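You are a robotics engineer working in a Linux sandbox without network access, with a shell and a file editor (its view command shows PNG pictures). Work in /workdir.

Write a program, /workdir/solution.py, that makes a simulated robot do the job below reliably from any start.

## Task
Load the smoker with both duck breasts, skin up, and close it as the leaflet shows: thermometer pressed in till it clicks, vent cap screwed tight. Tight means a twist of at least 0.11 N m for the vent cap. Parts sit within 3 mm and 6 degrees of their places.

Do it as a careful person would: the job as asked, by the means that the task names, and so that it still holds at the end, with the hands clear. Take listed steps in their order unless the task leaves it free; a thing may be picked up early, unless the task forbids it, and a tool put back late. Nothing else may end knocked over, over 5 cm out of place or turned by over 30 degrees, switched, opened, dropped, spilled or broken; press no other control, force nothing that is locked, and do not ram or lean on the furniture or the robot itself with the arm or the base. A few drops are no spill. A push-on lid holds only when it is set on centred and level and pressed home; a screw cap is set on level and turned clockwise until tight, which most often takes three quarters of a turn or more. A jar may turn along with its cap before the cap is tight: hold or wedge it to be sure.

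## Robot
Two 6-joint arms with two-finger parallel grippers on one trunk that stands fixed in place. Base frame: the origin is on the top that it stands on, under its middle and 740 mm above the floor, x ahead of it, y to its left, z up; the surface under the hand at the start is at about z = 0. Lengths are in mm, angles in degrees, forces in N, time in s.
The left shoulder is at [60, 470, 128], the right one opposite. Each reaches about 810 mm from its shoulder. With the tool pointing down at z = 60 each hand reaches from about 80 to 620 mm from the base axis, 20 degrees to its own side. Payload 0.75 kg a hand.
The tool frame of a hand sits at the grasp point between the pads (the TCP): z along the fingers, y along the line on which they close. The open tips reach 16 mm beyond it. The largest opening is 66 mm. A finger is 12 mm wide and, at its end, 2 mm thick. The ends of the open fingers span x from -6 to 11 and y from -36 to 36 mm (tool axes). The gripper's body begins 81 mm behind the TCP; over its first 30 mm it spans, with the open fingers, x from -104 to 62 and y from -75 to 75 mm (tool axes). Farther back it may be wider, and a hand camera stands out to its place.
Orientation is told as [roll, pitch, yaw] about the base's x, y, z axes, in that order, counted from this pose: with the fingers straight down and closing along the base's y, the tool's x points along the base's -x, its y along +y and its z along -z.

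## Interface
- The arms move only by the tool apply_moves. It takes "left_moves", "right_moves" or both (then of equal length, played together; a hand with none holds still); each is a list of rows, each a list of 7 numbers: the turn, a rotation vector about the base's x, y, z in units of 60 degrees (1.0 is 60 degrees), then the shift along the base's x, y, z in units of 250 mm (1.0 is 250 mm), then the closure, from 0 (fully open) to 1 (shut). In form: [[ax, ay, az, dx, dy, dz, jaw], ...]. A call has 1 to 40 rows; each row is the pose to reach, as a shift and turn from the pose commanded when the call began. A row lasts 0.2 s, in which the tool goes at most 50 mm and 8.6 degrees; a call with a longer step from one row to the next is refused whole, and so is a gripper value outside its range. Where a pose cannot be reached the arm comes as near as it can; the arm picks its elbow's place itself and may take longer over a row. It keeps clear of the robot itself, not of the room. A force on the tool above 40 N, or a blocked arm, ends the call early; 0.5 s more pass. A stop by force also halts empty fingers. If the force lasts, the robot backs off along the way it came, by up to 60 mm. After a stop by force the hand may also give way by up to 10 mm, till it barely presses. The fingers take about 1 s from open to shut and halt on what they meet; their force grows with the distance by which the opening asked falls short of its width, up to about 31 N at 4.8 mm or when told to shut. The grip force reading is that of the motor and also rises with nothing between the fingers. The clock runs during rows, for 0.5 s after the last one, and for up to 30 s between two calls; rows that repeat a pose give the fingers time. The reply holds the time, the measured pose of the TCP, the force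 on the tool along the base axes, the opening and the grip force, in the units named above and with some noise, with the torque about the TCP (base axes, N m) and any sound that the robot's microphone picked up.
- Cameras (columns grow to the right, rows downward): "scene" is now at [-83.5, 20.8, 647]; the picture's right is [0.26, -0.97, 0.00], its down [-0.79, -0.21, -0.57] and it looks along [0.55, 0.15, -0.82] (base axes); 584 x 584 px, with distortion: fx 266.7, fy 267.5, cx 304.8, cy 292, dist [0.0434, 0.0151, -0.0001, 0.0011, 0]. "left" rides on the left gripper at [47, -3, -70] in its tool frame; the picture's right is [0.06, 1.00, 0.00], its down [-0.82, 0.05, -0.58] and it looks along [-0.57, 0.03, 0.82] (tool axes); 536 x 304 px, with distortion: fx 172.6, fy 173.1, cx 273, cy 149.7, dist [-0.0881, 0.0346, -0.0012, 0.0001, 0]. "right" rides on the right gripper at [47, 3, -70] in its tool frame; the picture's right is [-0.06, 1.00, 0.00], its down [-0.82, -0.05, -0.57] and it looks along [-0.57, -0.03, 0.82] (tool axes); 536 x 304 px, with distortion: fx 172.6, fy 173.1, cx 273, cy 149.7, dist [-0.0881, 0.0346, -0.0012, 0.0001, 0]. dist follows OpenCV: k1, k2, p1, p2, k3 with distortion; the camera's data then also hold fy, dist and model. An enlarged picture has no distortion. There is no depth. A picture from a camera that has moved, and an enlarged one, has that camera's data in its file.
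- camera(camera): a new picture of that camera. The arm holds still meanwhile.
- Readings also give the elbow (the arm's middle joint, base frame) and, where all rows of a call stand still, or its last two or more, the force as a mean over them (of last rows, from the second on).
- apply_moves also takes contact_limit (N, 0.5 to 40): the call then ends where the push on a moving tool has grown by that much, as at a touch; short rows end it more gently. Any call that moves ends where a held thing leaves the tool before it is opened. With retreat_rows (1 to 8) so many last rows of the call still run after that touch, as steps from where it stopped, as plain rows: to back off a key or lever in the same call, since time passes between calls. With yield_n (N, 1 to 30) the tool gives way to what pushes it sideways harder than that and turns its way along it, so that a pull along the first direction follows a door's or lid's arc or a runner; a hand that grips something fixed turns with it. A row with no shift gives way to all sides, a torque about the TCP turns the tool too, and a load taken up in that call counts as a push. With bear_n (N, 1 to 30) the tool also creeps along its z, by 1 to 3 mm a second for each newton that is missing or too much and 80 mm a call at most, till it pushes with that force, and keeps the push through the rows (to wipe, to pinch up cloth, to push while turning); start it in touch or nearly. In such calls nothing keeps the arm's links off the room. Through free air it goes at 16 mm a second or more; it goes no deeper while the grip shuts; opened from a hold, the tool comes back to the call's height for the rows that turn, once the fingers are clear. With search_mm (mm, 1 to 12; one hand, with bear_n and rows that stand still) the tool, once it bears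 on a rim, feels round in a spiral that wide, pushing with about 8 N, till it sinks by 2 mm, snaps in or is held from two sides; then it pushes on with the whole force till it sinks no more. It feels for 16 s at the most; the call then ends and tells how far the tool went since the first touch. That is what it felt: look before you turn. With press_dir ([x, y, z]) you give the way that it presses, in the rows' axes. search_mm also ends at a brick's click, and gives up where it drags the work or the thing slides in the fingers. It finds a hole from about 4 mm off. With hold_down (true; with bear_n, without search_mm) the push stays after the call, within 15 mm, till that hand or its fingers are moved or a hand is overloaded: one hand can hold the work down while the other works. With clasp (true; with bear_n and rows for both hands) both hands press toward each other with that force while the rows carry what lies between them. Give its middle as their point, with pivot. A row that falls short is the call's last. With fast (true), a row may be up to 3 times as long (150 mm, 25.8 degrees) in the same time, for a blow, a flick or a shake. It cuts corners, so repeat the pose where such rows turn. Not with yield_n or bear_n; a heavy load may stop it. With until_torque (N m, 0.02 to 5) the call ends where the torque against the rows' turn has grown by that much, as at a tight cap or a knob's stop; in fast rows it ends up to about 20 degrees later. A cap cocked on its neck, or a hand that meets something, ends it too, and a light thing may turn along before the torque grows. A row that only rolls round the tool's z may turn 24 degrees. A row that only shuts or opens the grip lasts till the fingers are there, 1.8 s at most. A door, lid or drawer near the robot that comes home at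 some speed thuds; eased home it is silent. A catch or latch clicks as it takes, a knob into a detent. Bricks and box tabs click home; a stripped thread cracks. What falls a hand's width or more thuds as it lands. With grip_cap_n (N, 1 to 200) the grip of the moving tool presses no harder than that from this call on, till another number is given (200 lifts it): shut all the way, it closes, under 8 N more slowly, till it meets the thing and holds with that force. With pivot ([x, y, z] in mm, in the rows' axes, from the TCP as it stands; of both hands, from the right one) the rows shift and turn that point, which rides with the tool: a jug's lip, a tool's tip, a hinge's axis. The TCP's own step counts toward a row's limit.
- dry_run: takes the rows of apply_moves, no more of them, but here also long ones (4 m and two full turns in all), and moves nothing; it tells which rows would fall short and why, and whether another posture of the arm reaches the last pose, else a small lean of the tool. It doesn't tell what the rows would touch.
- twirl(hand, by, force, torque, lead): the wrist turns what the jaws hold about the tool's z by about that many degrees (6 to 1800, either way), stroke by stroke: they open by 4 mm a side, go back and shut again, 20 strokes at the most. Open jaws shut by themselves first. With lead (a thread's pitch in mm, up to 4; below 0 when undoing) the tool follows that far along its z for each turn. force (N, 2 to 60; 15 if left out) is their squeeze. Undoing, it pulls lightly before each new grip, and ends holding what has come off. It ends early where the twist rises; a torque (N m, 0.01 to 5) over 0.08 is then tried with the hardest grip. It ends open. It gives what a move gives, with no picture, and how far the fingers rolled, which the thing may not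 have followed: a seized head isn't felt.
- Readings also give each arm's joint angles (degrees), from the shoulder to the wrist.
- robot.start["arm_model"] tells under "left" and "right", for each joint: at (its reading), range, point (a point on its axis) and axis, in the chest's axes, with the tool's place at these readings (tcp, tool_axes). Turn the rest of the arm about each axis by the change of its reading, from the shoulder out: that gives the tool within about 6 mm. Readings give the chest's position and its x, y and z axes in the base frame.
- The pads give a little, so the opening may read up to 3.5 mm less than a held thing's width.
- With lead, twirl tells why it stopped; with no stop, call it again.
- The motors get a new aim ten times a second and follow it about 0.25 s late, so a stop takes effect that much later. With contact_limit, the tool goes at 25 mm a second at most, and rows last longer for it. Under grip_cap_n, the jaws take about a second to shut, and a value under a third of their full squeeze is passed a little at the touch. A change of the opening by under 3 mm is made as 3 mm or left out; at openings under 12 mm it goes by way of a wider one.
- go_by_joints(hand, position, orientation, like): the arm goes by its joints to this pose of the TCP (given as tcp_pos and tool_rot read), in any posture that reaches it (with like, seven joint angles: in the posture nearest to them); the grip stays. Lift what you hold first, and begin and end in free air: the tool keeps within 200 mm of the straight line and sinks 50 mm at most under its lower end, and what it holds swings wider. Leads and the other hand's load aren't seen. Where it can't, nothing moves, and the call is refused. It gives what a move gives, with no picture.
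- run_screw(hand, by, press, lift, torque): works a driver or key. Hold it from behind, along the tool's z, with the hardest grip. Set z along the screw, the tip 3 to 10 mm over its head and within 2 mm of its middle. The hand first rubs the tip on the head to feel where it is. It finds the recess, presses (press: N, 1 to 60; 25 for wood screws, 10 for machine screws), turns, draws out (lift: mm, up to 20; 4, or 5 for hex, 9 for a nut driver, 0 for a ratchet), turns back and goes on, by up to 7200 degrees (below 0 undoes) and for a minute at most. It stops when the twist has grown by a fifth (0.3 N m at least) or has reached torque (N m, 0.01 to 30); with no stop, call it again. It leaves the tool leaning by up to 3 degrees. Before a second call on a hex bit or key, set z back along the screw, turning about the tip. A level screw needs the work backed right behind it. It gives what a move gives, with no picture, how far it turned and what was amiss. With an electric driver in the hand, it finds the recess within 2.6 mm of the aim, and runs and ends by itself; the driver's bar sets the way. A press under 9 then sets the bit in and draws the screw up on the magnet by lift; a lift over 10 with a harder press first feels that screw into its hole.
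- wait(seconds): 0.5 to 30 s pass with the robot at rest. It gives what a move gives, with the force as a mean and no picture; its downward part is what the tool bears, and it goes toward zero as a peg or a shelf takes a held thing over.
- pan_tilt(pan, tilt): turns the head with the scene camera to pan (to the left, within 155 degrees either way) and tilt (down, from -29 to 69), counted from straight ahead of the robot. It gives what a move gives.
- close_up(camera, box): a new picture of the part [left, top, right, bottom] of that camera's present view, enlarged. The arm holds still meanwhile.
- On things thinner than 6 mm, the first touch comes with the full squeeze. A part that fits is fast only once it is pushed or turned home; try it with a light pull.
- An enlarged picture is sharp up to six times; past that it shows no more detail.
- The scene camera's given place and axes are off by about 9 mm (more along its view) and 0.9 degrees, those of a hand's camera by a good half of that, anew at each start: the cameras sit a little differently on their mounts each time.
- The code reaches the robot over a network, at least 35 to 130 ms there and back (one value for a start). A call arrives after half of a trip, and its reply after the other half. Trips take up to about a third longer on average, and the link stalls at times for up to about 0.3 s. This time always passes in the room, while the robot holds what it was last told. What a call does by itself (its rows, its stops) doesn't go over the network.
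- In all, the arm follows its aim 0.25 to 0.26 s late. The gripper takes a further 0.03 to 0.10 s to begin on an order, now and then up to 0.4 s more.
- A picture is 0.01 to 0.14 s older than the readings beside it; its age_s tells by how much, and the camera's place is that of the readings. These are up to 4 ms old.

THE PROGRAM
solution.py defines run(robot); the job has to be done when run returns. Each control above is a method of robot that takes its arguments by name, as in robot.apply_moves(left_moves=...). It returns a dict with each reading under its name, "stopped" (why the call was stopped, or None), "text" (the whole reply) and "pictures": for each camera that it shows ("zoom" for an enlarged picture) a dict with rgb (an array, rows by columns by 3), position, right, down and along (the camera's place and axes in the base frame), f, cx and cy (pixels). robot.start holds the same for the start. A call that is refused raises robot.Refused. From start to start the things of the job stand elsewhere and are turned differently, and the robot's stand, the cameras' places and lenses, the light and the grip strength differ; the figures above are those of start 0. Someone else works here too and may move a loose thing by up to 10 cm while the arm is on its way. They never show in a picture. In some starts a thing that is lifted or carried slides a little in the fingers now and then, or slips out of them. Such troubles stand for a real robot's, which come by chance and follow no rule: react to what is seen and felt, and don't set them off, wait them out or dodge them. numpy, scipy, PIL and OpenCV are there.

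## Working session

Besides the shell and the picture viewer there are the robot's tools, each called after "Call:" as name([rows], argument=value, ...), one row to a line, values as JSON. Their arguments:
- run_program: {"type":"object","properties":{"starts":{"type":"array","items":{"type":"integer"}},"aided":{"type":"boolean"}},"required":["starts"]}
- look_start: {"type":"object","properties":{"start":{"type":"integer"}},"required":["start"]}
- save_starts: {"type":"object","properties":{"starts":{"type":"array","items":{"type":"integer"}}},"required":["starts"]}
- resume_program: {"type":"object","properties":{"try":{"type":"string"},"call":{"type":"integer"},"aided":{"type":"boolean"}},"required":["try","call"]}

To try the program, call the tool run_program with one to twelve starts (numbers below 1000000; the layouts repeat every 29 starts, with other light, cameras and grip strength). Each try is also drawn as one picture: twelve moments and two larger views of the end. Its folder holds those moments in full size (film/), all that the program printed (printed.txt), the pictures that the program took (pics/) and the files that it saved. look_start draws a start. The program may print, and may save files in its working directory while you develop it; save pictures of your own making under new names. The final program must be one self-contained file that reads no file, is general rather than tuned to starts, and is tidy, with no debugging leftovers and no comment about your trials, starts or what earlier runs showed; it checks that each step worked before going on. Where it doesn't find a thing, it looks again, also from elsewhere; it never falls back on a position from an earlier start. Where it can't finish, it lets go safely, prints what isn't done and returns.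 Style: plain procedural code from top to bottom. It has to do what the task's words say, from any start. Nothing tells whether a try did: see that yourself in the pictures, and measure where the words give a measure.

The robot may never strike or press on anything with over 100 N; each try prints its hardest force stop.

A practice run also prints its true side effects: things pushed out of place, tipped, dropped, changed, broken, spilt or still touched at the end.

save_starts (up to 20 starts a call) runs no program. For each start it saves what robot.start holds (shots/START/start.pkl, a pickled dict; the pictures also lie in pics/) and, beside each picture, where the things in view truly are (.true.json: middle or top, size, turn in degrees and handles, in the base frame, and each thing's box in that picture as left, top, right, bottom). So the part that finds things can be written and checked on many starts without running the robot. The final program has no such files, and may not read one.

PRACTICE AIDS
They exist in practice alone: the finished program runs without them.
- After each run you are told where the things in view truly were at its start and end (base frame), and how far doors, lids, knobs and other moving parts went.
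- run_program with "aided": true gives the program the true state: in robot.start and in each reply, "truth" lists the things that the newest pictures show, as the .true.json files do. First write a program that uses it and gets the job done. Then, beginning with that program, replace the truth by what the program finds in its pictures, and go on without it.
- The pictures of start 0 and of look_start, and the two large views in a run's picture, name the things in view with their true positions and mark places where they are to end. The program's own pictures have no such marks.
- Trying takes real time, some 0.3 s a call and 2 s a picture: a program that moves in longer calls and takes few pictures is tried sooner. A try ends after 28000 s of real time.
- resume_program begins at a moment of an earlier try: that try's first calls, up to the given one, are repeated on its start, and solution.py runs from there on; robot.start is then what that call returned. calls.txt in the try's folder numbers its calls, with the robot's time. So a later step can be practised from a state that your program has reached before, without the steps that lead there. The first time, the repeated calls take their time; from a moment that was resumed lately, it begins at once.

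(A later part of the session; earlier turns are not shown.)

```bash
cd /workdir/dev; cat src/10_base.py src/20_shapes.py src/30_belief.py
```

```text
"""Loads the stovetop smoker and closes it in the order that its leaflet shows.

Parts are found by fitting their edges to the pictures. One Kalman filter holds the parts' poses
together with the errors of the arms and cameras, so every picture also calibrates the robot.
Lengths are in mm, angles in degrees, poses are 4 x 4 matrices.
"""
import itertools

import cv2
import numpy as np

HANDS = ('left', 'right')
PARTS = ('pan', 'cup', 'puck', 'tray', 'rack', 'duck1', 'duck2', 'lid', 'cap', 'thermometer')
state = {}
inv, norm = np.linalg.inv, np.linalg.norm


# ---------------------------------------------------------------- poses

def turn(x=0.0, y=0.0, z=0.0):
    T = np.eye(4)
    T[:3, :3] = cv2.Rodrigues(np.radians([x, y, z]))[0]
    return T


def shift(x=0.0, y=0.0, z=0.0):
    T = np.eye(4)
    T[:3, 3] = x, y, z
    return T


def twist(d):
    return shift(*d[:3]) @ turn(*d[3:])


def untwist(T):
    return np.r_[T[:3, 3], np.degrees(cv2.Rodrigues(T[:3, :3])[0].ravel())]


def apart(A, B):
    """The distance and the angle between two poses."""
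    d = untwist(inv(A) @ B)
    return norm(d[:3]), norm(d[3:])


def carry(T, points):
    return points @ T[:3, :3].T + T[:3, 3]


def unit(v):
    return v / (norm(v, axis=-1, keepdims=True) + 1e-9)


def tilt_of(T):
    return np.degrees(np.arccos(np.clip(T[2, 2], -1, 1)))


def yaw_of(T):
    return np.degrees(np.arctan2(T[1, 0] - T[0, 1], T[0, 0] + T[1, 1]))


DOWN = np.diag([-1.0, 1.0, -1.0, 1.0])


# ---------------------------------------------------------------- arms

SHOULDER = {'left': np.array([60.0, 470.0, 128.0]), 'right': np.array([60.0, -470.0, 128.0])}
UPPER_ARM, FOREARM, HAND, ELBOW_BEND = 305.9, 300.0, 199.8, 11.3


def links(hand, q):
    """Poses of the elbow, the wrist and the tool."""
    elbow = shift(*SHOULDER[hand]) @ turn(z=q[0]) @ turn(y=q[1] + ELBOW_BEND) @ shift(z=UPPER_ARM)
    wrist = elbow @ turn(y=q[2] - ELBOW_BEND) @ shift(z=FOREARM) @ turn(z=q[3])
    return elbow, wrist, wrist @ turn(y=q[4]) @ turn(z=q[5]) @ shift(z=HAND)


def joints(hand, T):
    w = T[:3, 3] - HAND * T[:3, 2] - SHOULDER[hand]
    span = np.clip(norm(w), 50, UPPER_ARM + FOREARM - 0.01)
    base = np.degrees(np.arctan2(w[1], w[0]))
    upper = np.degrees(np.arctan2(np.hypot(w[0], w[1]), w[2])
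                       - np.arccos((UPPER_ARM ** 2 + span ** 2 - FOREARM ** 2) / (2 * UPPER_ARM * span)))
    bend = 180 - np.degrees(np.arccos((UPPER_ARM ** 2 + FOREARM ** 2 - span ** 2) / (2 * UPPER_ARM * FOREARM)))
    M = (turn(z=base) @ turn(y=upper + bend)).T @ T
    wrist = np.degrees([np.arctan2(M[1, 2], M[0, 2]), np.arccos(np.clip(M[2, 2], -1, 1)), np.arctan2(M[2, 1], -M[2, 0])])
    return np.r_[base, upper - ELBOW_BEND, bend + ELBOW_BEND, wrist]


def read_pose(reply, hand):
    roll, pitch, yaw = reply[hand + '_tool_rot']
    return shift(*reply[hand + '_tcp_pos']) @ turn(z=yaw) @ turn(y=pitch) @ turn(x=roll) @ DOWN


# ---------------------------------------------------------------- shapes
# A part's frame lies in the middle of its foot. A solid is (round, x, y, a, b, bottom, top, wall).
# An edge sample is a point, its direction and a radius: with a radius it is a rod's outline.

def block(a, b, bottom, top, wall=0.0, x=0.0, y=0.0):
    return False, x, y, a, b, bottom, top, wall


def drum(r, bottom, top, wall=0.0, x=0.0, b=None):
    return True, x, 0.0, r, b or r, bottom, top, wall


def line(a, b, count, radius=0.0):
    a, b = np.array(a, float), np.array(b, float)
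    t = (np.arange(count)[:, None] + 0.5) / count
    return np.c_[a + t * (b - a), np.tile(unit(b - a), (count, 1)), np.full(count, radius)]


def rod(a, b, count, radius):
    return np.vstack([line(a, b, count, radius), line(b, a, count, radius)])


def oval(a, z, count=36, x=0.0, b=None, power=2.0, radius=0.0):
    b = b or a
    t = np.linspace(0, 2 * np.pi, 721)
    curve = np.c_[np.cos(t), np.sin(t)]
    curve = curve / (abs(curve) ** power).sum(1, keepdims=True) ** (1 / power) * [a, b]
    length = np.r_[0, np.cumsum(norm(np.diff(curve, axis=0), axis=1))]
    i = np.searchsorted(length, (np.arange(count) + 0.5) / count * length[-1])
    return np.c_[curve[i] + [x, 0], np.full(count, z), unit(curve[i + 1] - curve[i - 1]), np.zeros(count), np.full(count, radius)]


def frame(a, b, z, radius=0.0, corner=10.0):
    sides = [line((s * (corner - a), -s * b, z), (s * (a - corner), -s * b, z), 18, radius) for s in (1, -1)]
    ends = [line((s * a, s * (corner - b), z), (s * a, s * (b - corner), z), 14, radius) for s in (1, -1)]
    return np.vstack(sides + ends)


def upright(r, bottom, top, count=4, x=0.0, y=0.0):
    return rod((x, y, bottom), (x, y, top), count, r)


VENT, GROMMET = -88.3, 98.5
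SOLIDS = {
    'pan': [block(120, 82.5, 0, 94, 2.8), block(118, 80, 0, 5), drum(32.4, 5, 10.3, 3),
            *[block(8.7, 66, 5, 27.8, x=s * 109.5) for s in (1, -1)],
            *[block(11, 35, 73, 79, x=s * 131) for s in (1, -1)]],
    'cup': [drum(28, 0, 15.5, 3.2), drum(26, 0, 5)],
    'puck': [drum(23.4, 0, 19)],
    'tray': [block(112.9, 74.9, 0, 10.9, 1.6), block(112, 74, 0, 3.3), drum(8.9, 3, 20.5)],
    'rack': [block(5, 22, 46, 56)],
    'duck': [drum(25, 0, 20, b=58), drum(15, 20, 26, b=45)],
    'lid': [block(120, 82.5, 7, 10.7), block(115, 77, 0, 7), drum(18.5, 10, 37), drum(10.4, 10, 24.9, 4.2, VENT),
            drum(10, 10, 16.5, 7.4, GROMMET)],
    'cap': [drum(15.8, 0, 16.7)],
    'thermometer': [drum(22, 39, 49.7), drum(9, 33, 39), drum(2.4, 2, 33)],
    'holder': [drum(13, 0, 34)],
}
EDGES = {
    'pan': [frame(120, 82.5, 94), frame(117.5, 80, 94), frame(120, 82.5, 0), frame(100.8, 78.8, 5),
            oval(30.8, 10.9), oval(32.4, 10.9), oval(29, 9.3), oval(29, 5),
            *[line((s * x, -60, 27.8), (s * x, 60, 27.8), 14) for s in (1, -1) for x in (100.8, 118.3)],
            *[line((s * 142, -26, 79), (s * 142, 26, 79), 8) for s in (1, -1)]],
    'cup': [oval(28, 15.7), oval(24.5, 14.9), oval(24.5, 5), oval(28, 0), upright(28, 1, 15)],
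    'puck': [oval(23.4, 19), oval(23.4, 0), upright(23.4, 1, 18)],
    'tray': [frame(112.9, 74.9, 10.9), frame(111.3, 73.3, 10.9), frame(111.3, 73.3, 3.3), frame(112.9, 74.9, 0),
             oval(8.9, 20.5, 20), oval(8.9, 3.3, 20), upright(8.9, 4, 19)],
    'rack': [frame(99.4, 63.6, 23.3, 2), frame(99.4, 63.6, 23.3, -2), rod((0, -20, 51.3), (0, 20, 51.3), 12, 5.7),
             *[rod((x, -55, 23.3), (x, 55, 23.3), 4, 1.3) for x in (np.arange(10) - 4.5) * 18.1],
             *[upright(2, 2, 19, 3, x, y) for x in (-99, 99) for y in (-55, 55)]],
    'duck': [oval(17.5, 12, 64, b=51, power=2.3, radius=10)],
    'lid': [frame(120, 82.5, 10.7), frame(120, 82.5, 7), oval(16.5, 36.5, 28, radius=2), oval(18.5, 10.7, 28), upright(18.5, 13, 35),
            oval(10.4, 24.9, 16, VENT), oval(6.2, 24.9, 16, VENT), oval(10.4, 10.7, 16, VENT),
            oval(10, 16.5, 16, GROMMET), oval(2.6, 16.5, 10, GROMMET), oval(10, 10.7, 16, GROMMET)],
    'cap': [oval(15.8, 16.7), oval(15.8, 0), upright(15.8, 1, 15)],
    'thermometer': [oval(22, 49.7), oval(22, 39), oval(19.8, 50), upright(22, 40, 49, 3), oval(9, 33, 16), upright(2.45, 6, 31, 10)],
    'holder': [oval(13, 34, 24), oval(13, 0, 24), upright(13, 2, 32, 8)],
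}
EDGES = {kind: np.vstack(pieces) for kind, pieces in EDGES.items()}


def kind_of(name):
    return name.rstrip('12')


def finger_edges(width):
    pairs = (((7, 0, 16.3), (-1.3, 0, 16), 6), ((7.3, 1.6, 16.3), (12.9, 13.4, -10.9), 14), ((-2.4, 0, 15.9), (-17.2, 4.1, -24.9), 14))
    return np.vstack([line(*[(x, s * (width / 2 + y), z) for x, y, z in (a, b)], count) for s in (1, -1) for a, b, count in pairs])


FINGER = np.array([(8.1, 0, 16.3), (-2.4, 0, 16), (7.3, 1.6, 16.3), (-2.4, 1.6, 16), (12.9, 13.4, -11), (-11, 13.4, -11),
                   (20, 22, -50), (-26, 22, -50), (20, 6, -50), (-26, 6.6, -50), (18, 24, -64), (18, 6, -64)])


def fingers(width):
    return [(FINGER + [0, width / 2, 0]) * [1, s, 1] for s in (1, -1)]


GRIPPER = [block(30, 75, -112, -81), block(26, 23, -140, -81, x=-80), block(10, 10, -92, -66, x=53), block(36, 32, -200, -112)]
BALL = unit(np.array([p for p in itertools.product((-1.0, 0.0, 1.0), repeat=3) if any(p)]))


def corners(solid):
    _, x, y, a, b, bottom, top, _ = solid
    return np.array(list(itertools.product((x - a, x + a), (y - b, y + b), (bottom, top))))


def distance(solids, points):
    """How far points are from the solids; below zero inside them."""
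    least = np.full(len(points), np.inf)
    for is_round, x, y, a, b, bottom, top, wall in solids:
        flat = abs(points[:, :2] - [x, y])
        side = (norm(flat / [a, b], axis=1) - 1) * min(a, b) if is_round else (flat - [a, b]).max(1)
        side = np.maximum(side, -side - wall) if wall else side
        least = np.minimum(least, np.maximum(side, np.maximum(bottom - points[:, 2], points[:, 2] - top)))
    return least


def passage(is_round, a, b, start, ray):
    """Where rays enter and leave an upright prism of endless height, as fractions of their length."""
    o, d = start[:2] / [a, b], ray[:, :2] / [a, b]
    if is_round:
        square = (d * d).sum(1) + 1e-12
        middle = -(d @ o) / square
        half = np.sqrt(np.maximum(middle ** 2 - (o @ o - 1) / square, 0))
        return middle - half, middle + half
    near, far = (-np.sign(d + 1e-12) - o) / (d + 1e-12), (np.sign(d + 1e-12) - o) / (d + 1e-12)
    return near.max(1), far.min(1)


def hidden(solids, eye, points):
    """Which points the solids hide from the eye."""
    ray = points - eye
    depth = np.zeros(len(points))
    for is_round, x, y, a, b, bottom, top, wall in solids:
        start = eye - [x, y, 0]
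        levels = (np.array([[bottom + 0.3], [top - 0.3]]) - eye[2]) / (ray[:, 2] + 1e-9)
        low, high = np.maximum(levels.min(0), 0), np.minimum(levels.max(0), 1)
        for sign, inset in ((1, 0.3), (-1, wall - 0.3))[:2 if wall else 1]:
            enter, leave = passage(is_round, a - inset, b - inset, start, ray)
            depth += sign * np.maximum(np.minimum(leave, high) - np.maximum(enter, low), 0)
    return depth * norm(ray, axis=1) > 0.6


def outline(edges, eye):
    """The points and directions of edge samples as seen from the eye."""
    points, along, radius = edges[:, :3], edges[:, 3:6], edges[:, 6:]
    back = eye - points
    back = back - along * (back * along).sum(1, keepdims=True)
    lean = np.clip(abs(radius) / norm(back, axis=1, keepdims=True), 0, 1)
    return points + radius * np.sqrt(1 - lean ** 2) * unit(np.cross(along, back)) + abs(radius) * lean * unit(back), along


# ---------------------------------------------------------------- belief
# An arm's errors are its joints' offsets, their play, their sag under weight and its base's place.

PLAY = np.array([0.25, 0.15, 0.2, 0.25, 0.25, 0.15])
PLAY_TRAVEL = np.array([1.5, 8.0, 8.0, 1.5, 2.0, 2.0])
SPREAD = {**{hand: np.r_[0.9, 0.9, 0.9, 2.2, 2.2, 2.2, PLAY, 0.5, 0.5, 0.4, 0.4, 1.5, 1.5, 1.0] for hand in HANDS},
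          **{hand + ' camera': np.r_[4.5, 4.5, 4.5, 0.4, 0.4, 0.4] for hand in HANDS},
          'scene camera': np.r_[5.0, 5.0, 10.0, 0.7, 0.7, 0.7],
          **{name: np.ones(6) for name in PARTS}}
ENDS = np.cumsum([len(spread) for spread in SPREAD.values()])
SLOT = {name: np.arange(end - len(spread), end) for (name, spread), end in zip(SPREAD.items(), ENDS)}
FIT_NOISE = np.array([0.25, 0.25, 0.3, 0.15, 0.15, 0.1])


def camera_pose(picture):
    T = shift(*picture['position'])
    u, _, v = np.linalg.svd(np.array([picture['right'], picture['down'], picture['along']]).T)
    T[:3, :3] = u @ v
    return T


def begin(robot):
    start = robot.start
    state.clear()
    state.update(robot=robot, reply=start, lens=start['pictures'], head=camera_pose(start['pictures']['scene']),
                 errors=np.zeros(ENDS[-1]), cover=np.diag(np.concatenate(list(SPREAD.values())) ** 2),
                 poses={}, held={}, fitted=set(), fixtures={}, random=np.random.default_rng(0),
                 q={hand: joints(hand, read_pose(start, hand)) for hand in HANDS},
                 mount={hand: inv(read_pose(start, hand)) @ camera_pose(start['pictures'][hand]) for hand in HANDS})


def joint_errors(hand, q, errors):
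    e = errors[SLOT[hand]]
    elbow, wrist, tool = links(hand, q)
    outward = np.array([np.cos(np.radians(q[0])), np.sin(np.radians(q[0])), 0])
    weight = np.cross(tool[:3, 2], [0, 0, -1])
    levers = [(wrist[:3, 3] - SHOULDER[hand]) @ outward / 300 - 1.3, (tool[:3, 3] - elbow[:3, 3]) @ outward / 300 - 1,
              weight @ wrist[:3, 2], weight @ wrist[:3, 1]]
    return e[:6] + e[6:12] + np.r_[0, e[12:16] * levers, 0]


def where(name, errors=None):
    """The believed true pose of a hand, a camera or a part."""
    errors = state['errors'] if errors is None else errors
    e = errors[SLOT[name]]
    if name in HANDS:
        q = state['q'][name]
        return shift(*e[16:]) @ links(name, q + joint_errors(name, q, errors))[2]
    if name == 'scene camera':
        return state['head'] @ twist(e)
    if name.endswith('camera'):
        hand = name.split()[0]
        return where(hand, errors) @ state['mount'][hand] @ twist(e)
    own = state['poses'][name] @ twist(e)
    return where(state['held'][name], errors) @ own if name in state['held'] else own


def set_part(name, T, spread, hand=None):
    """Believe anew that a part is at T. The spread is along the axes of the hand that holds it, or the base's."""
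    state['held'].pop(name, None)
    if hand:
        state['held'][name] = hand
        T = inv(where(hand)) @ T
    i = SLOT[name]
    axes = np.kron(np.eye(2), T[:3, :3])
    state['poses'][name] = T
    state['errors'][i] = state['cover'][i] = state['cover'][:, i] = 0
    state['cover'][np.ix_(i, i)] = axes.T @ np.diag(np.square(spread)) @ axes


def loosen(name, spread):
    state['cover'][SLOT[name], SLOT[name]] += np.square(spread)


def note_joints(hand, q):
    keep = np.exp(-abs(q - state['q'][hand]) / PLAY_TRAVEL)
    i = SLOT[hand][6:12]
    state['q'][hand] = q
    state['errors'][i] *= keep
    state['cover'][i] *= keep[:, None]
    state['cover'][:, i] *= keep
    state['cover'][i, i] += (1 - keep ** 2) * PLAY ** 2


def relation(viewer, name):
    """The pose of one thing in the frame of another, and its derivative by the errors."""
    T = inv(where(viewer)) @ where(name)
    slope = np.zeros((6, ENDS[-1]))
    for key in {viewer, name, viewer.split()[0], state['held'].get(name)} & set(SLOT):
        for i in SLOT[key]:
            errors = state['errors'].copy()
            errors[i] += 0.1
            slope[:, i] = untwist(inv(T) @ inv(where(viewer, errors)) @ where(name, errors)) / 0.1
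    return T, slope


def learn(slope, root, change, precision):
    """Take in a fit, which is told in units of its prior's spread (root)."""
    gain = state['cover'] @ slope.T @ inv(root).T
    state['errors'] += gain @ change
    state['cover'] -= gain @ (np.eye(6) - inv(precision)) @ gain.T
    for name in state['poses']:
        state['poses'][name] = state['poses'][name] @ twist(state['errors'][SLOT[name]])
        state['errors'][SLOT[name]] = 0
```

```bash
cd /workdir/dev; cat src/40_fit.py src/50_move.py
```

```text
# ---------------------------------------------------------------- fitting edges to pictures

def project(picture, points):
    return points[..., :2] / np.maximum(points[..., 2:], 1) * picture['f'] + [picture['cx'], picture['cy']]


def gradients(picture):
    if 'gradients' not in picture:
        image = cv2.GaussianBlur(np.log(picture['rgb'].astype(np.float32) + 20), (0, 0), 0.9)
        picture['gradients'] = cv2.Sobel(image, -1, 1, 0, scale=1 / 8), cv2.Sobel(image, -1, 0, 1, scale=1 / 8)
    return picture['gradients']


def robot_mask(picture, camera):
    """Where the robot fills the picture."""
    mask = np.zeros(picture['rgb'].shape[:2], np.uint8)
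    view = inv(where(camera + ' camera'))
    for hand in HANDS:
        tool = where(hand)
        lumps = [carry(tool, finger) for finger in fingers(state['reply'][hand + '_width'])]
        if hand != camera:
            elbow, wrist, _ = links(hand, state['q'][hand])
            bones = SHOULDER[hand] * [1, 1, 0], SHOULDER[hand], elbow[:3, 3], wrist[:3, 3], carry(tool, np.array([0, 0, -130]))
            lumps += [carry(tool, corners(solid)) for solid in GRIPPER]
            lumps += [np.vstack([a + BALL * r, b + BALL * r]) for a, b, r in zip(bones, bones[1:], (70, 45, 48, 48))]
        for lump in lumps:
            points = carry(view, lump)
            points = points[points[:, 2] > 5]
            if len(points) > 2:
                cv2.fillConvexPoly(mask, cv2.convexHull(np.clip(project(picture, points), -2e4, 2e4).astype(np.int32)), 1)
    return cv2.dilate(mask, np.ones((7, 7), np.uint8)) > 0


def edge_candidates(picture, pixels, normals, reach):
    """The strongest edges across each sample: their offsets in pixels and their weights."""
    steps = np.arange(-reach - 1, reach + 2)
    tangents = normals[:, ::-1] * [1, -1]
    gx = gy = 0
    for side in (-2, 0, 2):
        grid = ((pixels + side * tangents)[:, None] + steps[:, None] * normals[:, None]).astype(np.float32)
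        gx, gy = (g + cv2.remap(image, grid, None, cv2.INTER_LINEAR) / 3 for g, image in zip((gx, gy), gradients(picture)))
    across, along = (norm(gx * v[:, :1, None] + gy * v[:, 1:, None], axis=2) / 1.73 for v in (normals, tangents))
    a, b, c = across[:, :-2], across[:, 1:-1], across[:, 2:]
    strength = np.where((b > a) & (b >= c), np.maximum(b - 2 * along[:, 1:-1], 0), 0)
    offsets = steps[1:-1] + np.clip(0.5 * (a - c) / np.minimum(a - 2 * b + c, -1e-9), -0.5, 0.5)
    best = np.argsort(-strength, 1)[:, :8]
    strength = np.take_along_axis(strength, best, 1)
    return np.take_along_axis(offsets, best, 1), strength ** 2 / (strength ** 2 + 0.015 ** 2)


def guesses(slopes, offsets, weights, blur, start, count=600):
    """Likely pose changes, each grown from a few edges drawn at random."""
    random, rows = state['random'], np.arange(count)
    mean, cover = np.tile(-start, (count, 1)), np.tile(np.eye(6), (count, 1, 1))
    odds = weights.max(1) + 1e-6
    for _ in range(10):
        i = random.choice(len(slopes), count, p=odds / odds.sum())
        gain = np.einsum('hab,hb->ha', cover, slopes[i])
        variance = (gain * slopes[i]).sum(1) + blur ** 2
        miss = offsets[i] - (slopes[i] * mean).sum(1, keepdims=True)
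        merit = np.log(weights[i] + 1e-9) - 0.5 * miss ** 2 / variance[:, None] + random.gumbel(size=miss.shape)
        k = merit.argmax(1)
        trust = (merit[rows, k] > -3.5) / variance
        mean += gain * (miss[rows, k] * trust)[:, None]
        cover -= gain[:, :, None] * gain[:, None] * trust[:, None, None]
    some = slice(None, None, max(1, len(slopes) // 150))
    miss = offsets[some] - (mean @ slopes[some].T)[:, :, None]
    support = (weights[some] * np.exp(-0.5 * (miss / (1.5 * blur)) ** 2)).max(2).sum(1) * some.step
    return list(mean[np.argsort(((mean + start) ** 2).sum(1) - support)[:12]])


def polish(slopes, offsets, weights, blur, start, change):
    rows = np.arange(len(slopes))
    for _ in range(6):
        miss = offsets - (slopes @ change)[:, None]
        match = weights * np.exp(-0.5 * (miss / blur) ** 2)
        k = match.argmax(1)
        support = match[rows, k]
        pull = slopes.T * support / (2 * blur) ** 2
        precision = pull @ slopes + np.eye(6)
        change = change + np.linalg.solve(precision, pull @ miss[rows, k] - change - start)
    return support.sum() - ((change + start) ** 2).sum(), change, support, precision


def samples(picture, edges, solids, screens, T):
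    """The edge samples of a thing at T (camera frame) that the picture shows: points, pixels and normals."""
    eye = inv(T)[:3, 3]
    points, along = outline(edges, eye)
    seen = carry(T, points)
    pixels = project(picture, seen)
    size = np.array(picture['rgb'].shape[1::-1])
    ok = (seen[:, 2] > 20) & (pixels > 3).all(1) & (pixels < size - 4).all(1) & ~hidden(solids, eye, points)
    for other_solids, other in screens:
        ok &= ~hidden(other_solids, inv(other)[:3, 3], carry(inv(other), seen))
    if 'mask' in picture:
        ok[ok] = ~picture['mask'][pixels[ok, 1].astype(int), pixels[ok, 0].astype(int)]
    tangents = unit(project(picture, carry(T, points[ok] + 0.2 * along[ok])) - pixels[ok])
    return points[ok], pixels[ok], tangents[:, ::-1] * [-1, 1]


def fit(views, T, root, solids=(), screens=(), rounds=((True, 2.5), (True, 1.6), (False, 1.2), (False, 0.9))):
    """Fit a thing near T to views (picture, edges). Gives its change, that one's precision and each sample's support."""
    total, precision, support = np.zeros(6), np.eye(6), np.zeros(0)
    for wide, blur in rounds:
        now = T @ twist(root @ total)
        found = []
        for picture, edges in views:
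            points, pixels, normals = samples(picture, edges, solids, screens, now)
            if len(points) >= 8:
                moved = [project(picture, carry(T @ twist(root @ (total + step)), points)) for step in np.eye(6) * 0.02]
                slopes = ((np.array(moved) - pixels) * normals).sum(2).T / 0.02
                reach = int(min(60, 2.5 * norm(slopes, axis=1).mean() + 5)) if wide else 6
                found.append((slopes, *edge_candidates(picture, pixels, normals, reach)))
        if not found:
            return np.zeros(6), np.eye(6), np.zeros(0)
        data = [np.vstack(column) for column in zip(*found)]
        trials = [np.zeros(6)] + (guesses(*data, blur, total) if wide else [])
        _, change, support, precision = max((polish(*data, blur, total, trial) for trial in trials), key=lambda result: result[0])
        total = total + change
    return total, precision, support


def snap(camera, box=None):
    """A new picture without distortion, of the whole view or a part of it."""
    height, width = state['lens'][camera]['rgb'].shape[:2]
    box = np.clip(box if box is not None else [0, 0, width, height], 0, [width, height] * 2)
    picture = dict(state['robot'].close_up(camera=camera, box=[int(v) for v in box])['pictures']['zoom'])
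    if camera == 'scene':
        state['head'] = camera_pose(picture)
    return picture


def snap_around(camera, points, margin):
    """A picture that is enlarged round these points."""
    lens = state['lens'][camera]
    size = np.array(lens['rgb'].shape[1::-1])
    seen = carry(inv(where(camera + ' camera')), (points[:, None] + BALL * margin).reshape(-1, 3))
    pixels = np.clip(project(lens, seen), 0, size)
    low, high = pixels.min(0), pixels.max(0)
    half = size / 2 * np.clip(((high - low) / size).max(), 1 / 6, 1)
    middle = np.clip((low + high) / 2, half, size - half)
    return snap(camera, np.r_[middle - half, middle + half])


def screens_for(name, viewer):
    view = inv(where(viewer))
    return [(SOLIDS[kind_of(other)], view @ where(other)) for other in state['poses'] if other != name]


def measure(picture, camera, name, least=0.45):
    """Fit a part to a picture and believe the result if enough of its edges are there. Gives their share."""
    viewer, kind = camera + ' camera', kind_of(name)
    if 'mask' not in picture:
        picture['mask'] = robot_mask(picture, camera)
    T, slope = relation(viewer, name)
    root = np.linalg.cholesky(slope @ state['cover'] @ slope.T + np.diag(FIT_NOISE ** 2))
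    change, precision, support = fit([(picture, EDGES[kind])], T, root, SOLIDS[kind], screens_for(name, viewer))
    if len(support) < 20 or support.mean() < least or norm(change) > 5.5:
        return 0.0
    learn(slope, root, change, precision)
    return support.mean()


def look(camera, *names):
    """Look at parts with a camera. Tells for each whether it was seen where it was expected."""
    picture = snap_around(camera, np.vstack([carry(where(name), EDGES[kind_of(name)][::4, :3]) for name in names]), 18)
    return [measure(picture, camera, name) > 0 for name in names]


def measure_fingers(hand, views):
    T, slope = relation(hand + ' camera', hand)
    root = np.linalg.cholesky(slope @ state['cover'] @ slope.T + np.diag(FIT_NOISE ** 2) / 4)
    change, precision, support = fit(views, T, root, rounds=((True, 4), (True, 2.5), (True, 1.5), (False, 1.2), (False, 0.9)))
    if support.mean() < 0.6:
        return 0.0
    learn(slope, root, change, precision)
    return support.mean()


# ---------------------------------------------------------------- moving
# A joint rests short of its command by a bias and, against its last motion, by its friction. Both are learnt.

FRICTION = np.array([0.2, 0.9, 0.3, 0.15, 0.2, 0.25])
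SMALLEST_STEP = np.array([0.05, 0.06, 0.06, 0.1, 0.1, 0.1])


def begin_motion():
    state['drive'] = {hand: dict(command=state['q'][hand].copy(), jaw=0.0, sense=np.zeros(6), lag=np.c_[np.zeros(6), FRICTION],
                                 cover=np.array([np.diag([0.5, 0.3 * f]) ** 2 for f in FRICTION])) for hand in HANDS}


def note_reply(reply):
    state['reply'] = reply
    for hand in HANDS:
        note_joints(hand, joints(hand, read_pose(reply, hand)))


def forget_command(hand):
    """After a stop the robot commands about the pose that it has got to."""
    drive = state['drive'][hand]
    drive.update(command=state['q'][hand].copy(), sense=np.zeros(6))
    drive['lag'][:, 0] = 0
    drive['cover'][:, 0, 0] += 0.25


def send(hand, aims, step=40.0, **options):
    """Command these joint angles in turn, in rows of at most so many mm. Tells whether all rows were played."""
    drive, rows = state['drive'][hand], []
    for a, b in zip([drive['command']] + aims, aims):
        for count in itertools.count(1):
            between = [a + (b - a) * i / count for i in range(count + 1)]
            tools = [links(hand, q)[2] for q in between]
            if all((np.array(apart(A, B)) <= [step, 8.2]).all() for A, B in zip(tools, tools[1:])):
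                break
        rows += between[1:]
    while rows:
        origin, moves = links(hand, drive['command'])[2], []
        while rows and len(moves) < 40 and apart(origin, links(hand, rows[0])[2])[1] < 160:
            drive['command'] = rows.pop(0)
            T = links(hand, drive['command'])[2]
            moves.append(np.r_[untwist(T @ inv(origin))[3:] / 60, (T - origin)[:3, 3] / 250, drive['jaw']].tolist())
        note_reply(state['robot'].apply_moves(**{hand + '_moves': moves}, **options))
        if state['reply']['stopped']:
            forget_command(hand)
            return False
    return True


def reading_for(hand, T):
    """The joint readings at which the tool is truly at T."""
    q = joints(hand, shift(*-state['errors'][SLOT[hand]][16:]) @ T)
    return q - joint_errors(hand, q, state['errors'])


def move(hand, path, step=40.0, free=True, **options):
    """Take the tool through these true poses. In free air the joints' lag is learnt on the way."""
    drive, begun = state['drive'][hand], state['q'][hand]
    aims, last, aim, sense = [], begun, drive['command'], drive['sense']
    for T in path:
        q = reading_for(hand, T)
        going = abs(q - last) > SMALLEST_STEP
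        turning = going & (np.sign(q - last) != sense)
        sense = np.where(going, np.sign(q - last), sense)
        lag = drive['lag'][:, 0] + sense * drive['lag'][:, 1]
        if len(path) > 1 and not aims and turning.any():
            aims.append(np.where(turning, last + lag, aim))
        aim, last = np.where(going, q + lag, aim), np.where(going, q, last)
        aims.append(aim)
    drive['sense'] = sense
    done = send(hand, aims, step, **options)
    if done and free:
        for j in np.flatnonzero(last != begun):
            h, travel = np.array([1, sense[j]]), min(abs(last[j] - begun[j]), 30)
            cover = drive['cover'][j] + np.diag([0.05 + 0.008 * travel, (0.04 + 0.004 * travel) * FRICTION[j]]) ** 2
            gain = cover @ h / (h @ cover @ h + 0.11 ** 2)
            drive['lag'][j] += gain * (drive['command'][j] - state['q'][hand][j] - h @ drive['lag'][j])
            drive['cover'][j] = cover - np.outer(gain, h @ cover)
        drive['lag'][:, 1] = np.clip(drive['lag'][:, 1], 0.3 * FRICTION, 2.5 * FRICTION)
    return done


def straight(A, B, spacing=12.0):
    """Poses along the straight way from A to B."""
    change = untwist(inv(A) @ B)
    count = int(max(norm(change[:3]) / spacing, norm(change[3:]) / 6)) + 1
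    return [A @ twist(change * i / count) for i in range(1, count + 1)]


def glide(hand, T, **options):
    return move(hand, straight(where(hand), T), **options)


def align(hand, T, near, level=0.8, point=(0, 0, 0)):
    """Bring a point of the tool (tool frame) to its place at the pose T, sparing the coarse wrist joints."""
    point = np.array(point, float)
    for _ in range(8):
        now = where(hand)
        miss = carry(T, point) - carry(now, point)
        turned = apart(now, T)[1] > level
        if not turned and norm(miss * [1, 1, 0.5]) < near:
            return True
        if not turned:
            q = joints(hand, now)
            tips = [carry(links(hand, q + change)[2], point) for change in np.eye(6)[[0, 1, 2]] * 0.1]
            q[:3] += 0.1 * np.linalg.solve((np.array(tips) - carry(links(hand, q)[2], point)).T, miss)
        if not glide(hand, T if turned else links(hand, q)[2]):
            return False
    return norm((carry(T, point) - carry(where(hand), point)) * [1, 1, 0.5]) < 2 * near


def set_jaw(hand, width, **options):
    drive = state['drive'][hand]
    drive['jaw'] = float(np.clip(1 - width / 66, 0, 1))
    send(hand, [drive['command']] * 2, **options)
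    return state['reply'][hand + '_width']
```

```bash
cd /workdir/dev; cat src/60_plan.py src/70_act.py; cat exp2.py harness.py
```

```text
# ---------------------------------------------------------------- planning

BULK = {**SOLIDS, 'rack': SOLIDS['rack'] + [block(101.5, 65.5, 0, 25.5)]}
ROBOT_PARTS = [(True, 0, 0, 45, 45, 0, 700, 0), *[(True, 50, y, 95, 95, 0, 130, 0) for y in (-470, 470)]]
# Per kind: the height of the fingertips on the part, its width there and the squeeze.
GRIPS = {'cup': (7.5, 56, 20), 'puck': (11.2, 46.8, 20), 'tray': (6, 17.8, 200), 'rack': (42, 11.4, 200), 'duck': (3, 55, 6),
         'lid': (14, 37, 200), 'cap': (4, 31.6, 20), 'thermometer': (37, 44, 20)}
SEATS = {'cup': ('pan', 0, 5), 'puck': ('pan', 0, 10), 'tray': ('pan', 0, 27.8), 'rack': ('pan', 0, 31.1), 'duck': ('pan', 50, 55.7),
         'lid': ('pan', 0, 87), 'cap': ('lid', VENT, 16), 'thermometer': ('lid', GROMMET, -16.5)}
ROUND = ('cup', 'puck', 'cap', 'thermometer')


def gripper_cloud(width):
    """Points on the gripper, each with the room that it needs."""
    points = []
    for solid in GRIPPER:
        ends = corners(solid)
        points += [line(a, b, int(norm(a - b) / 14) + 1)[:, :3] for a, b in itertools.combinations(ends, 2) if (a != b).sum() == 1] + [ends]
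    for finger in fingers(width):
        points += [line(finger[i], finger[j], 7)[:, :3] for i, j in ((2, 4), (3, 5), (4, 6), (5, 7), (0, 8), (1, 9), (6, 10))] + [finger]
    points = np.vstack(points)
    return np.c_[points, np.interp(points[:, 2], [-80, -30, 8], [7, 3, 0])]


def clearance(cloud, poses, ignored=()):
    """The least room that a cloud has to spare at these poses."""
    points = np.vstack([carry(T, cloud[:, :3]) for T in poses])
    least = np.minimum(points[:, 2], distance(ROBOT_PARTS, points))
    things = [(BULK[kind_of(name)], where(name)) for name in state['poses'] if name not in ignored]
    for solids, T in things + list(state['fixtures'].values()):
        least = np.minimum(least, distance(solids, carry(inv(T), points)))
    return (least - np.tile(cloud[:, 3], len(poses))).min()


def strain(hand, T):
    """A cost for the arm's posture at T; endless where it can't be taken."""
    span = norm(T[:3, 3] - HAND * T[:3, 2] - SHOULDER[hand])
    if not 170 < span < 594:
        return np.inf
    q = joints(hand, T) - state['errors'][SLOT[hand][:6]]
    spare = np.minimum(q - [-140, -100, 15, -120, 12, -166], [140, 67, 172, 120, 122, 166] - q)
    return np.inf if spare.min() < 0 else (np.maximum(15 - spare, 0) ** 2).sum() / 100 + (max(span - 560, 0) / 18) ** 2 + abs(q[5]) / 200


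def grasp_pose(kind, azimuth, lean, roll=0.0):
    """The tool's pose in the part's frame."""
    tips, width, _ = GRIPS[kind]
    T = turn(z=azimuth) @ turn(x=roll) @ turn(y=lean) @ DOWN @ shift(-2, 0, -10)
    if kind == 'rack':
        return shift(z=51.3) @ T
    return shift(z=tips - carry(T, FINGER[:2])[:, 2].min()) @ T


def grasps(kind):
    azimuths = (-90, 90) if kind in ('duck', 'rack') else range(0, 360, 15)
    rolls = (0, -10, 10, -20, 20, -30, 30) if kind == 'rack' else (0,)
    return [(grasp_pose(kind, azimuth, lean, roll), (np.hypot(lean, roll) / 18) ** 2)
            for azimuth in azimuths for lean in range(-48, 49, 8) for roll in rolls]


def seats(name):
    """The poses, in the frame of the part that carries it, at which a part counts as being in its place."""
    kind = kind_of(name)
    _, x, z = SEATS[kind]
    sides = [x]
    if kind == 'duck':
        taken = [(inv(where('pan')) @ where(other))[0, 3] for other in state['fitted'] if kind_of(other) == 'duck' and other != name]
        sides = [side for side in (x, -x) if all(side * other < 0 for other in taken)]
    return [shift(side, 0, z) @ turn(z=yaw) for side in sides for yaw in range(0, 360, 15 if kind in ROUND else 180)]


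def hover_height(name, T):
    """How far a part has to be lifted from the pose T to pass over the pan."""
    top = 94 if kind_of(name) not in ('cap', 'thermometer') else 112
    return max(top + 8 - T[2, 3], 20) if distance([block(140, 100, -10, 200)], carry(inv(where('pan')), T[None, :3, 3]))[0] < 0 else 30


def pick_cost(name, hand, grasp):
    T = where(name) @ grasp
    return max(strain(hand, T), strain(hand, shift(z=hover_height(name, where(name))) @ T), strain(hand, T @ shift(z=-45))) + (tilt_of(T @ DOWN) / 30) ** 2


def put_cost(name, hand, grasp, target):
    return max(strain(hand, shift(z=z) @ target @ grasp) for z in (0, hover_height(name, target)))


def openings(kind):
    """How far the jaws open to take a part and to leave it."""
    width = GRIPS[kind][1]
    return min(width + 24, 66), width + (6 if kind == 'duck' else 10)


def best_ways(name, hands, choices, targets):
    """The free ways (cost, hand, grasp, target's number) to take a part and put it at one of the targets, cheapest first."""
    kind, ways, known = kind_of(name), [], {}
    for hand, (grasp, effort) in itertools.product(hands, choices):
        taking = 0 if name in state['held'] else pick_cost(name, hand, grasp)
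        for number, (target, extra) in enumerate(targets if taking < np.inf else ()):
            key = hand, (np.round(target @ grasp, 1) + 0.0).tobytes()
            if key not in known:
                known[key] = put_cost(name, hand, grasp, target)
            if known[key] + extra < np.inf:
                ways.append((effort + taking + known[key] + extra, hand, grasp, number))
    wide, narrow = (gripper_cloud(width) for width in openings(kind))
    rated = []
    for cost, hand, grasp, number in sorted(ways, key=lambda way: way[0]):
        if rated and cost > min(way[0] for way in rated):
            break
        take, leave = where(name) @ grasp, targets[number][0] @ grasp
        checks = [(narrow, [shift(z=z) @ leave for z in (0, 15, 30, 50)], (name,))]
        if name not in state['held']:
            checks.append((wide, [take @ shift(z=-z) for z in (0, 20, 45)] + [shift(z=30) @ take], ()))
        for cloud, poses, ignored in checks:
            key = (np.round(poses[0], 1) + 0.0).tobytes()
            if key not in known:
                known[key] = clearance(cloud, poses, ignored)
            cost += np.inf if known[key] < -0.5 else 0
        if cost < np.inf:
            rated.append((cost, hand, grasp, number))
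    return sorted(rated, key=lambda way: way[0])


def within_reach(hand, T):
    """T, drawn toward the shoulder as far as the arm needs it."""
    wrist = T[:3, 3] - HAND * T[:3, 2] - SHOULDER[hand]
    radius = norm(wrist[:2])
    allowed = np.clip(radius, 120, np.sqrt(596 ** 2 - wrist[2] ** 2))
    return shift(*wrist[:2] * (allowed / radius - 1)) @ T


def travel(hand, goal):
    """Take the tool, with what it holds, to a pose in free air by a way that touches nothing."""
    start, goal = where(hand), within_reach(hand, goal)
    held = [name for name in state['held'] if state['held'][name] == hand]
    cloud = gripper_cloud(state['reply'][hand + '_width'])[::2]
    for name in held:
        points = carry(inv(start) @ where(name), EDGES[kind_of(name)][::3, :3])
        cloud = np.vstack([cloud, np.c_[points, np.zeros(len(points))]])
    needed = min(15, clearance(cloud, [start, goal], held) - 2)
    routes = []
    for height, bow in itertools.product((0, 130, 160, 190, 230, 290), (0, 0.5, 1)):
        A, B = (within_reach(hand, shift(z=max(height - T[2, 3], 0)) @ T) for T in (start, goal))
        qa, qb = joints(hand, A), joints(hand, B)
        count = int(max(apart(A, B)[0] / 32, abs(qb - qa).max() / 6)) + 2
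        route = straight(start, A, 25) if apart(start, A)[0] > 1 else []
        for s in np.arange(1, count + 1) / count:
            s = s - np.sin(2 * np.pi * s) / 16
            T = links(hand, qa + (qb - qa) * s)[2]
            T[:3, 3] = (A + (B - A) * s)[:3, 3]
            T[0, 3] += bow * np.sin(np.pi * s) * (320 - T[0, 3])
            route.append(within_reach(hand, T))
        route += straight(B, goal, 25) if apart(B, goal)[0] > 1 else []
        routes.append((min(clearance(cloud, route[1:-1] or route, held), needed), route))
        if routes[-1][0] >= needed:
            break
    return move(hand, max(routes, key=lambda entry: entry[0])[1], step=48)


def park(hand):
    travel(hand, shift(260, SHOULDER[hand][1], 290) @ DOWN)


# ---------------------------------------------------------------- taking and putting

LAST_PAUSE = {'cup': 9, 'puck': 14, 'tray': 5, 'rack': 5, 'duck': 5, 'lid': 11, 'cap': 12, 'thermometer': 37}


def calibrate_fingers(hand):
    """Find the hand camera's place from the fingers' edges."""
    views = []
    for width in (26, 66):
        edges = finger_edges(set_jaw(hand, width))
        views += [(snap(hand, box), edges) for box in (None, (170, 90, 375, 207))]
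    state['mount'][hand] = inv(read_pose(state['reply'], hand)) @ camera_pose(views[-1][0])
    return measure_fingers(hand, views) > 0


def holds(name):
    width = GRIPS[kind_of(name)][1]
    return name in state['held'] and abs(state['reply'][state['held'][name] + '_width'] - width + 2) < 5


def take(name, hand, grasp):
    """Close in on a part under the hand's camera, grip it and lift it."""
    kind = kind_of(name)
    set_jaw(hand, openings(kind)[0])
    for _ in range(3):
        align(hand, where(name) @ grasp @ shift(z=-32), 1.5, 1.5)
        loosen(name, [1, 1, 0.3, 0.3, 0.3, 1])
        if not all(look(hand, name)):
            return False
        if apart(where(hand), where(name) @ grasp @ shift(z=-32))[0] < 2.5:
            break
    glide(hand, where(name) @ grasp, step=12, free=False)
    if not all(look(hand, name)):
        return False
    goal = where(name) @ grasp
    if apart(where(hand), goal)[0] > 1.5:
        align(hand, shift(z=where(hand)[2, 3] - goal[2, 3]) @ goal, 1.2, 2.5)
    set_jaw(hand, 0, grip_cap_n=GRIPS[kind][2])
    set_part(name, where(name), [1.5, 1.5, 1.5, 2.5, 3, 2], hand)
    if holds(name):
        glide(hand, shift(z=hover_height(name, where(name))) @ where(hand), step=14)
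    return holds(name) and look(hand, name)[0]


def offset(name, target):
    """How far a part is from its target: sideways, upward and by angle."""
    T = inv(target) @ where(name)
    return norm(T[:2, 3]), T[2, 3], tilt_of(T) if kind_of(name) in ROUND else apart(target, where(name))[1]


def let_go(name):
    hand = state['held'][name]
    set_jaw(hand, openings(kind_of(name))[1], grip_cap_n=200)
    set_part(name, where(name), [2, 2, 1.5, 2, 2, 1.5])
    glide(hand, within_reach(hand, shift(z=max(hover_height(name, where(name)), 40)) @ where(hand)), step=14)


def put(name, carrier, seat):
    """Lower a held part on to its seat, which is given in the carrier's frame."""
    hand, kind = state['held'][name], kind_of(name)

    def goal(lift):
        return shift(z=lift) @ where(carrier) @ seat @ inv(state['poses'][name])

    def check():
        loosen(name, [0.7, 0.2, 0.7, 0.3, 1.5, 0.5])
        seen = look(hand, carrier, name)
        if kind in ('tray', 'rack', 'lid'):
            seen = np.logical_or(seen, look('scene', carrier, name))
        return all(seen)

    def steer(lift, near):
        for _ in range(5):
            align(hand, goal(lift), near * 0.7, 1.5 if kind in ROUND else 0.8, state['poses'][name][:3, 3])
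            if not holds(name):
                return False
            seen = check()
            side, up, angle = offset(name, where(carrier) @ seat)
            if seen and side < near and abs(up - lift) < 2.5 and angle < 2:
                return True
        return False

    hover = hover_height(name, where(carrier) @ seat)
    travel(hand, goal(hover))
    if not steer(hover, 1.5):
        return False
    for _ in range(4):
        glide(hand, goal(LAST_PAUSE[kind]), step=12)
        if not steer(LAST_PAUSE[kind], 1.0):
            return False
        glide(hand, goal(-1.5), step=6, free=False)
        check()
        side, up, angle = offset(name, where(carrier) @ seat)
        if side < 1.6 and up < 2.0:
            return True
    return False


from harness import *
import traceback
def show(name,hand):
    other=HANDS[hand=='left']; s=1 if hand=='left' else -1
    big=name in('tray','rack','lid')
    set_jaw(other,66)
    W=shift(230,s*20,215)@turn(z=0); T=W@inv(state['poses'][name]); 
    best=min((W@turn(z=a)@inv(state['poses'][name]) for a in (range(0,360,180) if big else range(0,360,20))),key=lambda T:strain(hand,T)+(0 if big else abs(T[1,0])))
    travel(hand,best)
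    for el in ((0,-18) if name in('lid','cap','tray','thermometer') else (0,)):
        D=200 if big else 135
        C=shift(230,s*20,215+(8 if not big else 10))@turn(z=90*s)@turn(y=el)@shift(x=-D)@turn(y=90)@turn(z=90)@turn(x=-16)
        T=C@inv(state['mount'][other]); pr('show',name,strain(other,T),joints(other,T))
        if strain(other,T)==np.inf and norm(joints(other,T)[3])>150: continue
        travel(other,T); loosen(name,[1,1,1,1,1,1]); look(other,name)
        if big: snap_around(other,carry(where(name),np.array([[0,0,15.]])),45); snap_around(other,carry(where(name),np.array([[100,-60*s,10.]])),45);snap_around(other,carry(where(name),np.array([[-100,-60*s,10.]])),45)
    park(other)
def run(robot):
  try:
    begin(robot); begin_motion(); rng=np.random.default_rng(0)
    for h in HANDS: move(h,straight(where(h),shift(260,SHOULDER[h][1],290)@DOWN,40))
    for h in HANDS: calibrate_fingers(h)
    for n,t in truths(robot.close_up(camera='scene',box=[0,0,584,584])['truth']).items():
        set_part(n,truepose(t),[3,3,.3,.15,.15,2] if n=='pan' else [5,5,2,2,2,3])
    pr(look('scene','pan')); c=where('pan')[:3,3]
    for h in HANDS:
        a=np.degrees(np.arctan2(*(c-SHOULDER[h])[1::-1]))
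        for da,z in((0,200),(60,170)):
            travel(h,shift(c[0],c[1],z)@turn(z=a+da)@shift(x=-30)@DOWN); look(h,'pan')
        park(h)
    for n in PARTS[1:]:
        carrier=SEATS[kind_of(n)][0]; S=seats(n); TS=[where(carrier)@x for x in S]; ex=[0]*len(S)
        if n=='lid': ex=[min(strain('right',T@shift(VENT,0,45)@turn(z=a)@DOWN) for a in(0,90,-90)) for T in TS]
        w=best_ways(n,HANDS,grasps(kind_of(n)),list(zip(TS,ex)))
        if not w: pr('no way',n); continue
        c,h,g,k=w[0]; pr('WAY',n,h,c,tilt_of(g@DOWN))
        travel(h,where(n)@g@shift(z=-70)); look(h,n)
        if not take(n,h,g): break
        show(n,h)
        ok=put(n,carrier,S[k]); let_go(n); state['fitted'].add(n); set_jaw(h,66); look(h,carrier,n); offset(n,where(carrier)@S[k])
        park(h); report(robot)
  except Exception: pr(traceback.format_exc())
  dump()
from off import *
LOG=open('log.txt','w'); N=[0]; VIEWS=[]
os.makedirs('ov',exist_ok=True)
def pr(*a): print(f"[{state['reply'].get('t',0):.0f}]",*a,file=LOG,flush=True)
def f1(v): return ' '.join(f'{x:.1f}' for x in np.ravel(v))
def wrap(name,after):
    g=getattr(P,name)
    def w(*a,**k):
        r=g(*a,**k); after(r,*a,**k); return r
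    setattr(P,name,w); globals()[name]=w
_fit=P.fit; LAST={}
def fitw(views,T,root,*a,**k):
    r=_fit(views,T,root,*a,**k); LAST.update(T0=T,T=T@twist(root@r[0]),sup=r[2],m=norm(r[0]),d=root@r[0]); return r
P.fit=fitw
_snap=P.snap
def snapw(cam,box=None):
    p=_snap(cam,box); N[0]+=1; p['no']=N[0]; return p
P.snap=snapw
def m_after(r,p,cam,name,*a,**k):
    q=LAST['sup'].mean() if len(LAST['sup']) else 0; sc=screens_for(name,cam+' camera')
    if 'no' not in p: return
    pr(f"  see#{p['no']} {cam[0]} {name} {'ok' if r else 'FAIL'} q{q:.2f} n{len(LAST['sup'])} m{LAST['m']:.1f} d {f1(LAST['d'])}")
    p['ov']=overlay(p,kind_of(name),LAST['T'],sc,im=p.get('ov'),col=(0,0,255) if 'ov' not in p else (0,255,0))
    im=p['ov'].copy(); cv2.putText(im,f"#{p['no']} {name} {q:.2f} t{state['reply'].get('t',0):.0f}",(4,16),0,.5,(0,255,255),1); cv2.imwrite(f"ov/{p['no']:03d}.jpg",im)
    VIEWS.append(dict(no=p['no'],name=name,cam=cam,T=LAST['T'],T0=LAST['T0'],q=q,ok=bool(r),sc=sc,f=p['f'],cx=p['cx'],cy=p['cy'],mask=np.packbits(p['mask']),held=name in state['held'],W=where(name)))
wrap('measure',m_after)
def r_after(r,reply):
    if reply.get('stopped'): pr('  STOP',reply['stopped'])
    t=reply.get('text','')
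    for l in t.split('\n'):
        if any(w in l.lower() for w in('sound','click','thud','crack','short','felt')): pr('  TEXT',l[:200])
wrap('note_reply',r_after)
wrap('set_jaw',lambda r,h,w,**k: pr(f"  jaw {h[0]} {w:.0f} -> {r} F{state['reply'][h+'_gripper_force']}"))
wrap('offset',lambda r,n,T: pr('  off',n,f1(r)))
for n in('take','put','calibrate_fingers'):
    if hasattr(P,n): wrap(n,lambda r,*a,n=n,**k: pr(n,[x for x in a if isinstance(x,str)],r))
def dump(): pickle.dump(VIEWS,open('views.pkl','wb'))
def report(robot):
    r=robot.close_up(camera='scene',box=[0,0,584,584])
    if not r.get('truth'): return
    tr=truths(r['truth']); pan=truepose(tr['pan'])
    for n,t in tr.items():
        d=inv(pan)@truepose(t)
        if n!='pan' and norm(d[:2,3])<125: pr('TRUE',n,f1(d[:3,3]),f"yaw {yaw_of(d):.0f} tilt {t['tilt']}")
```

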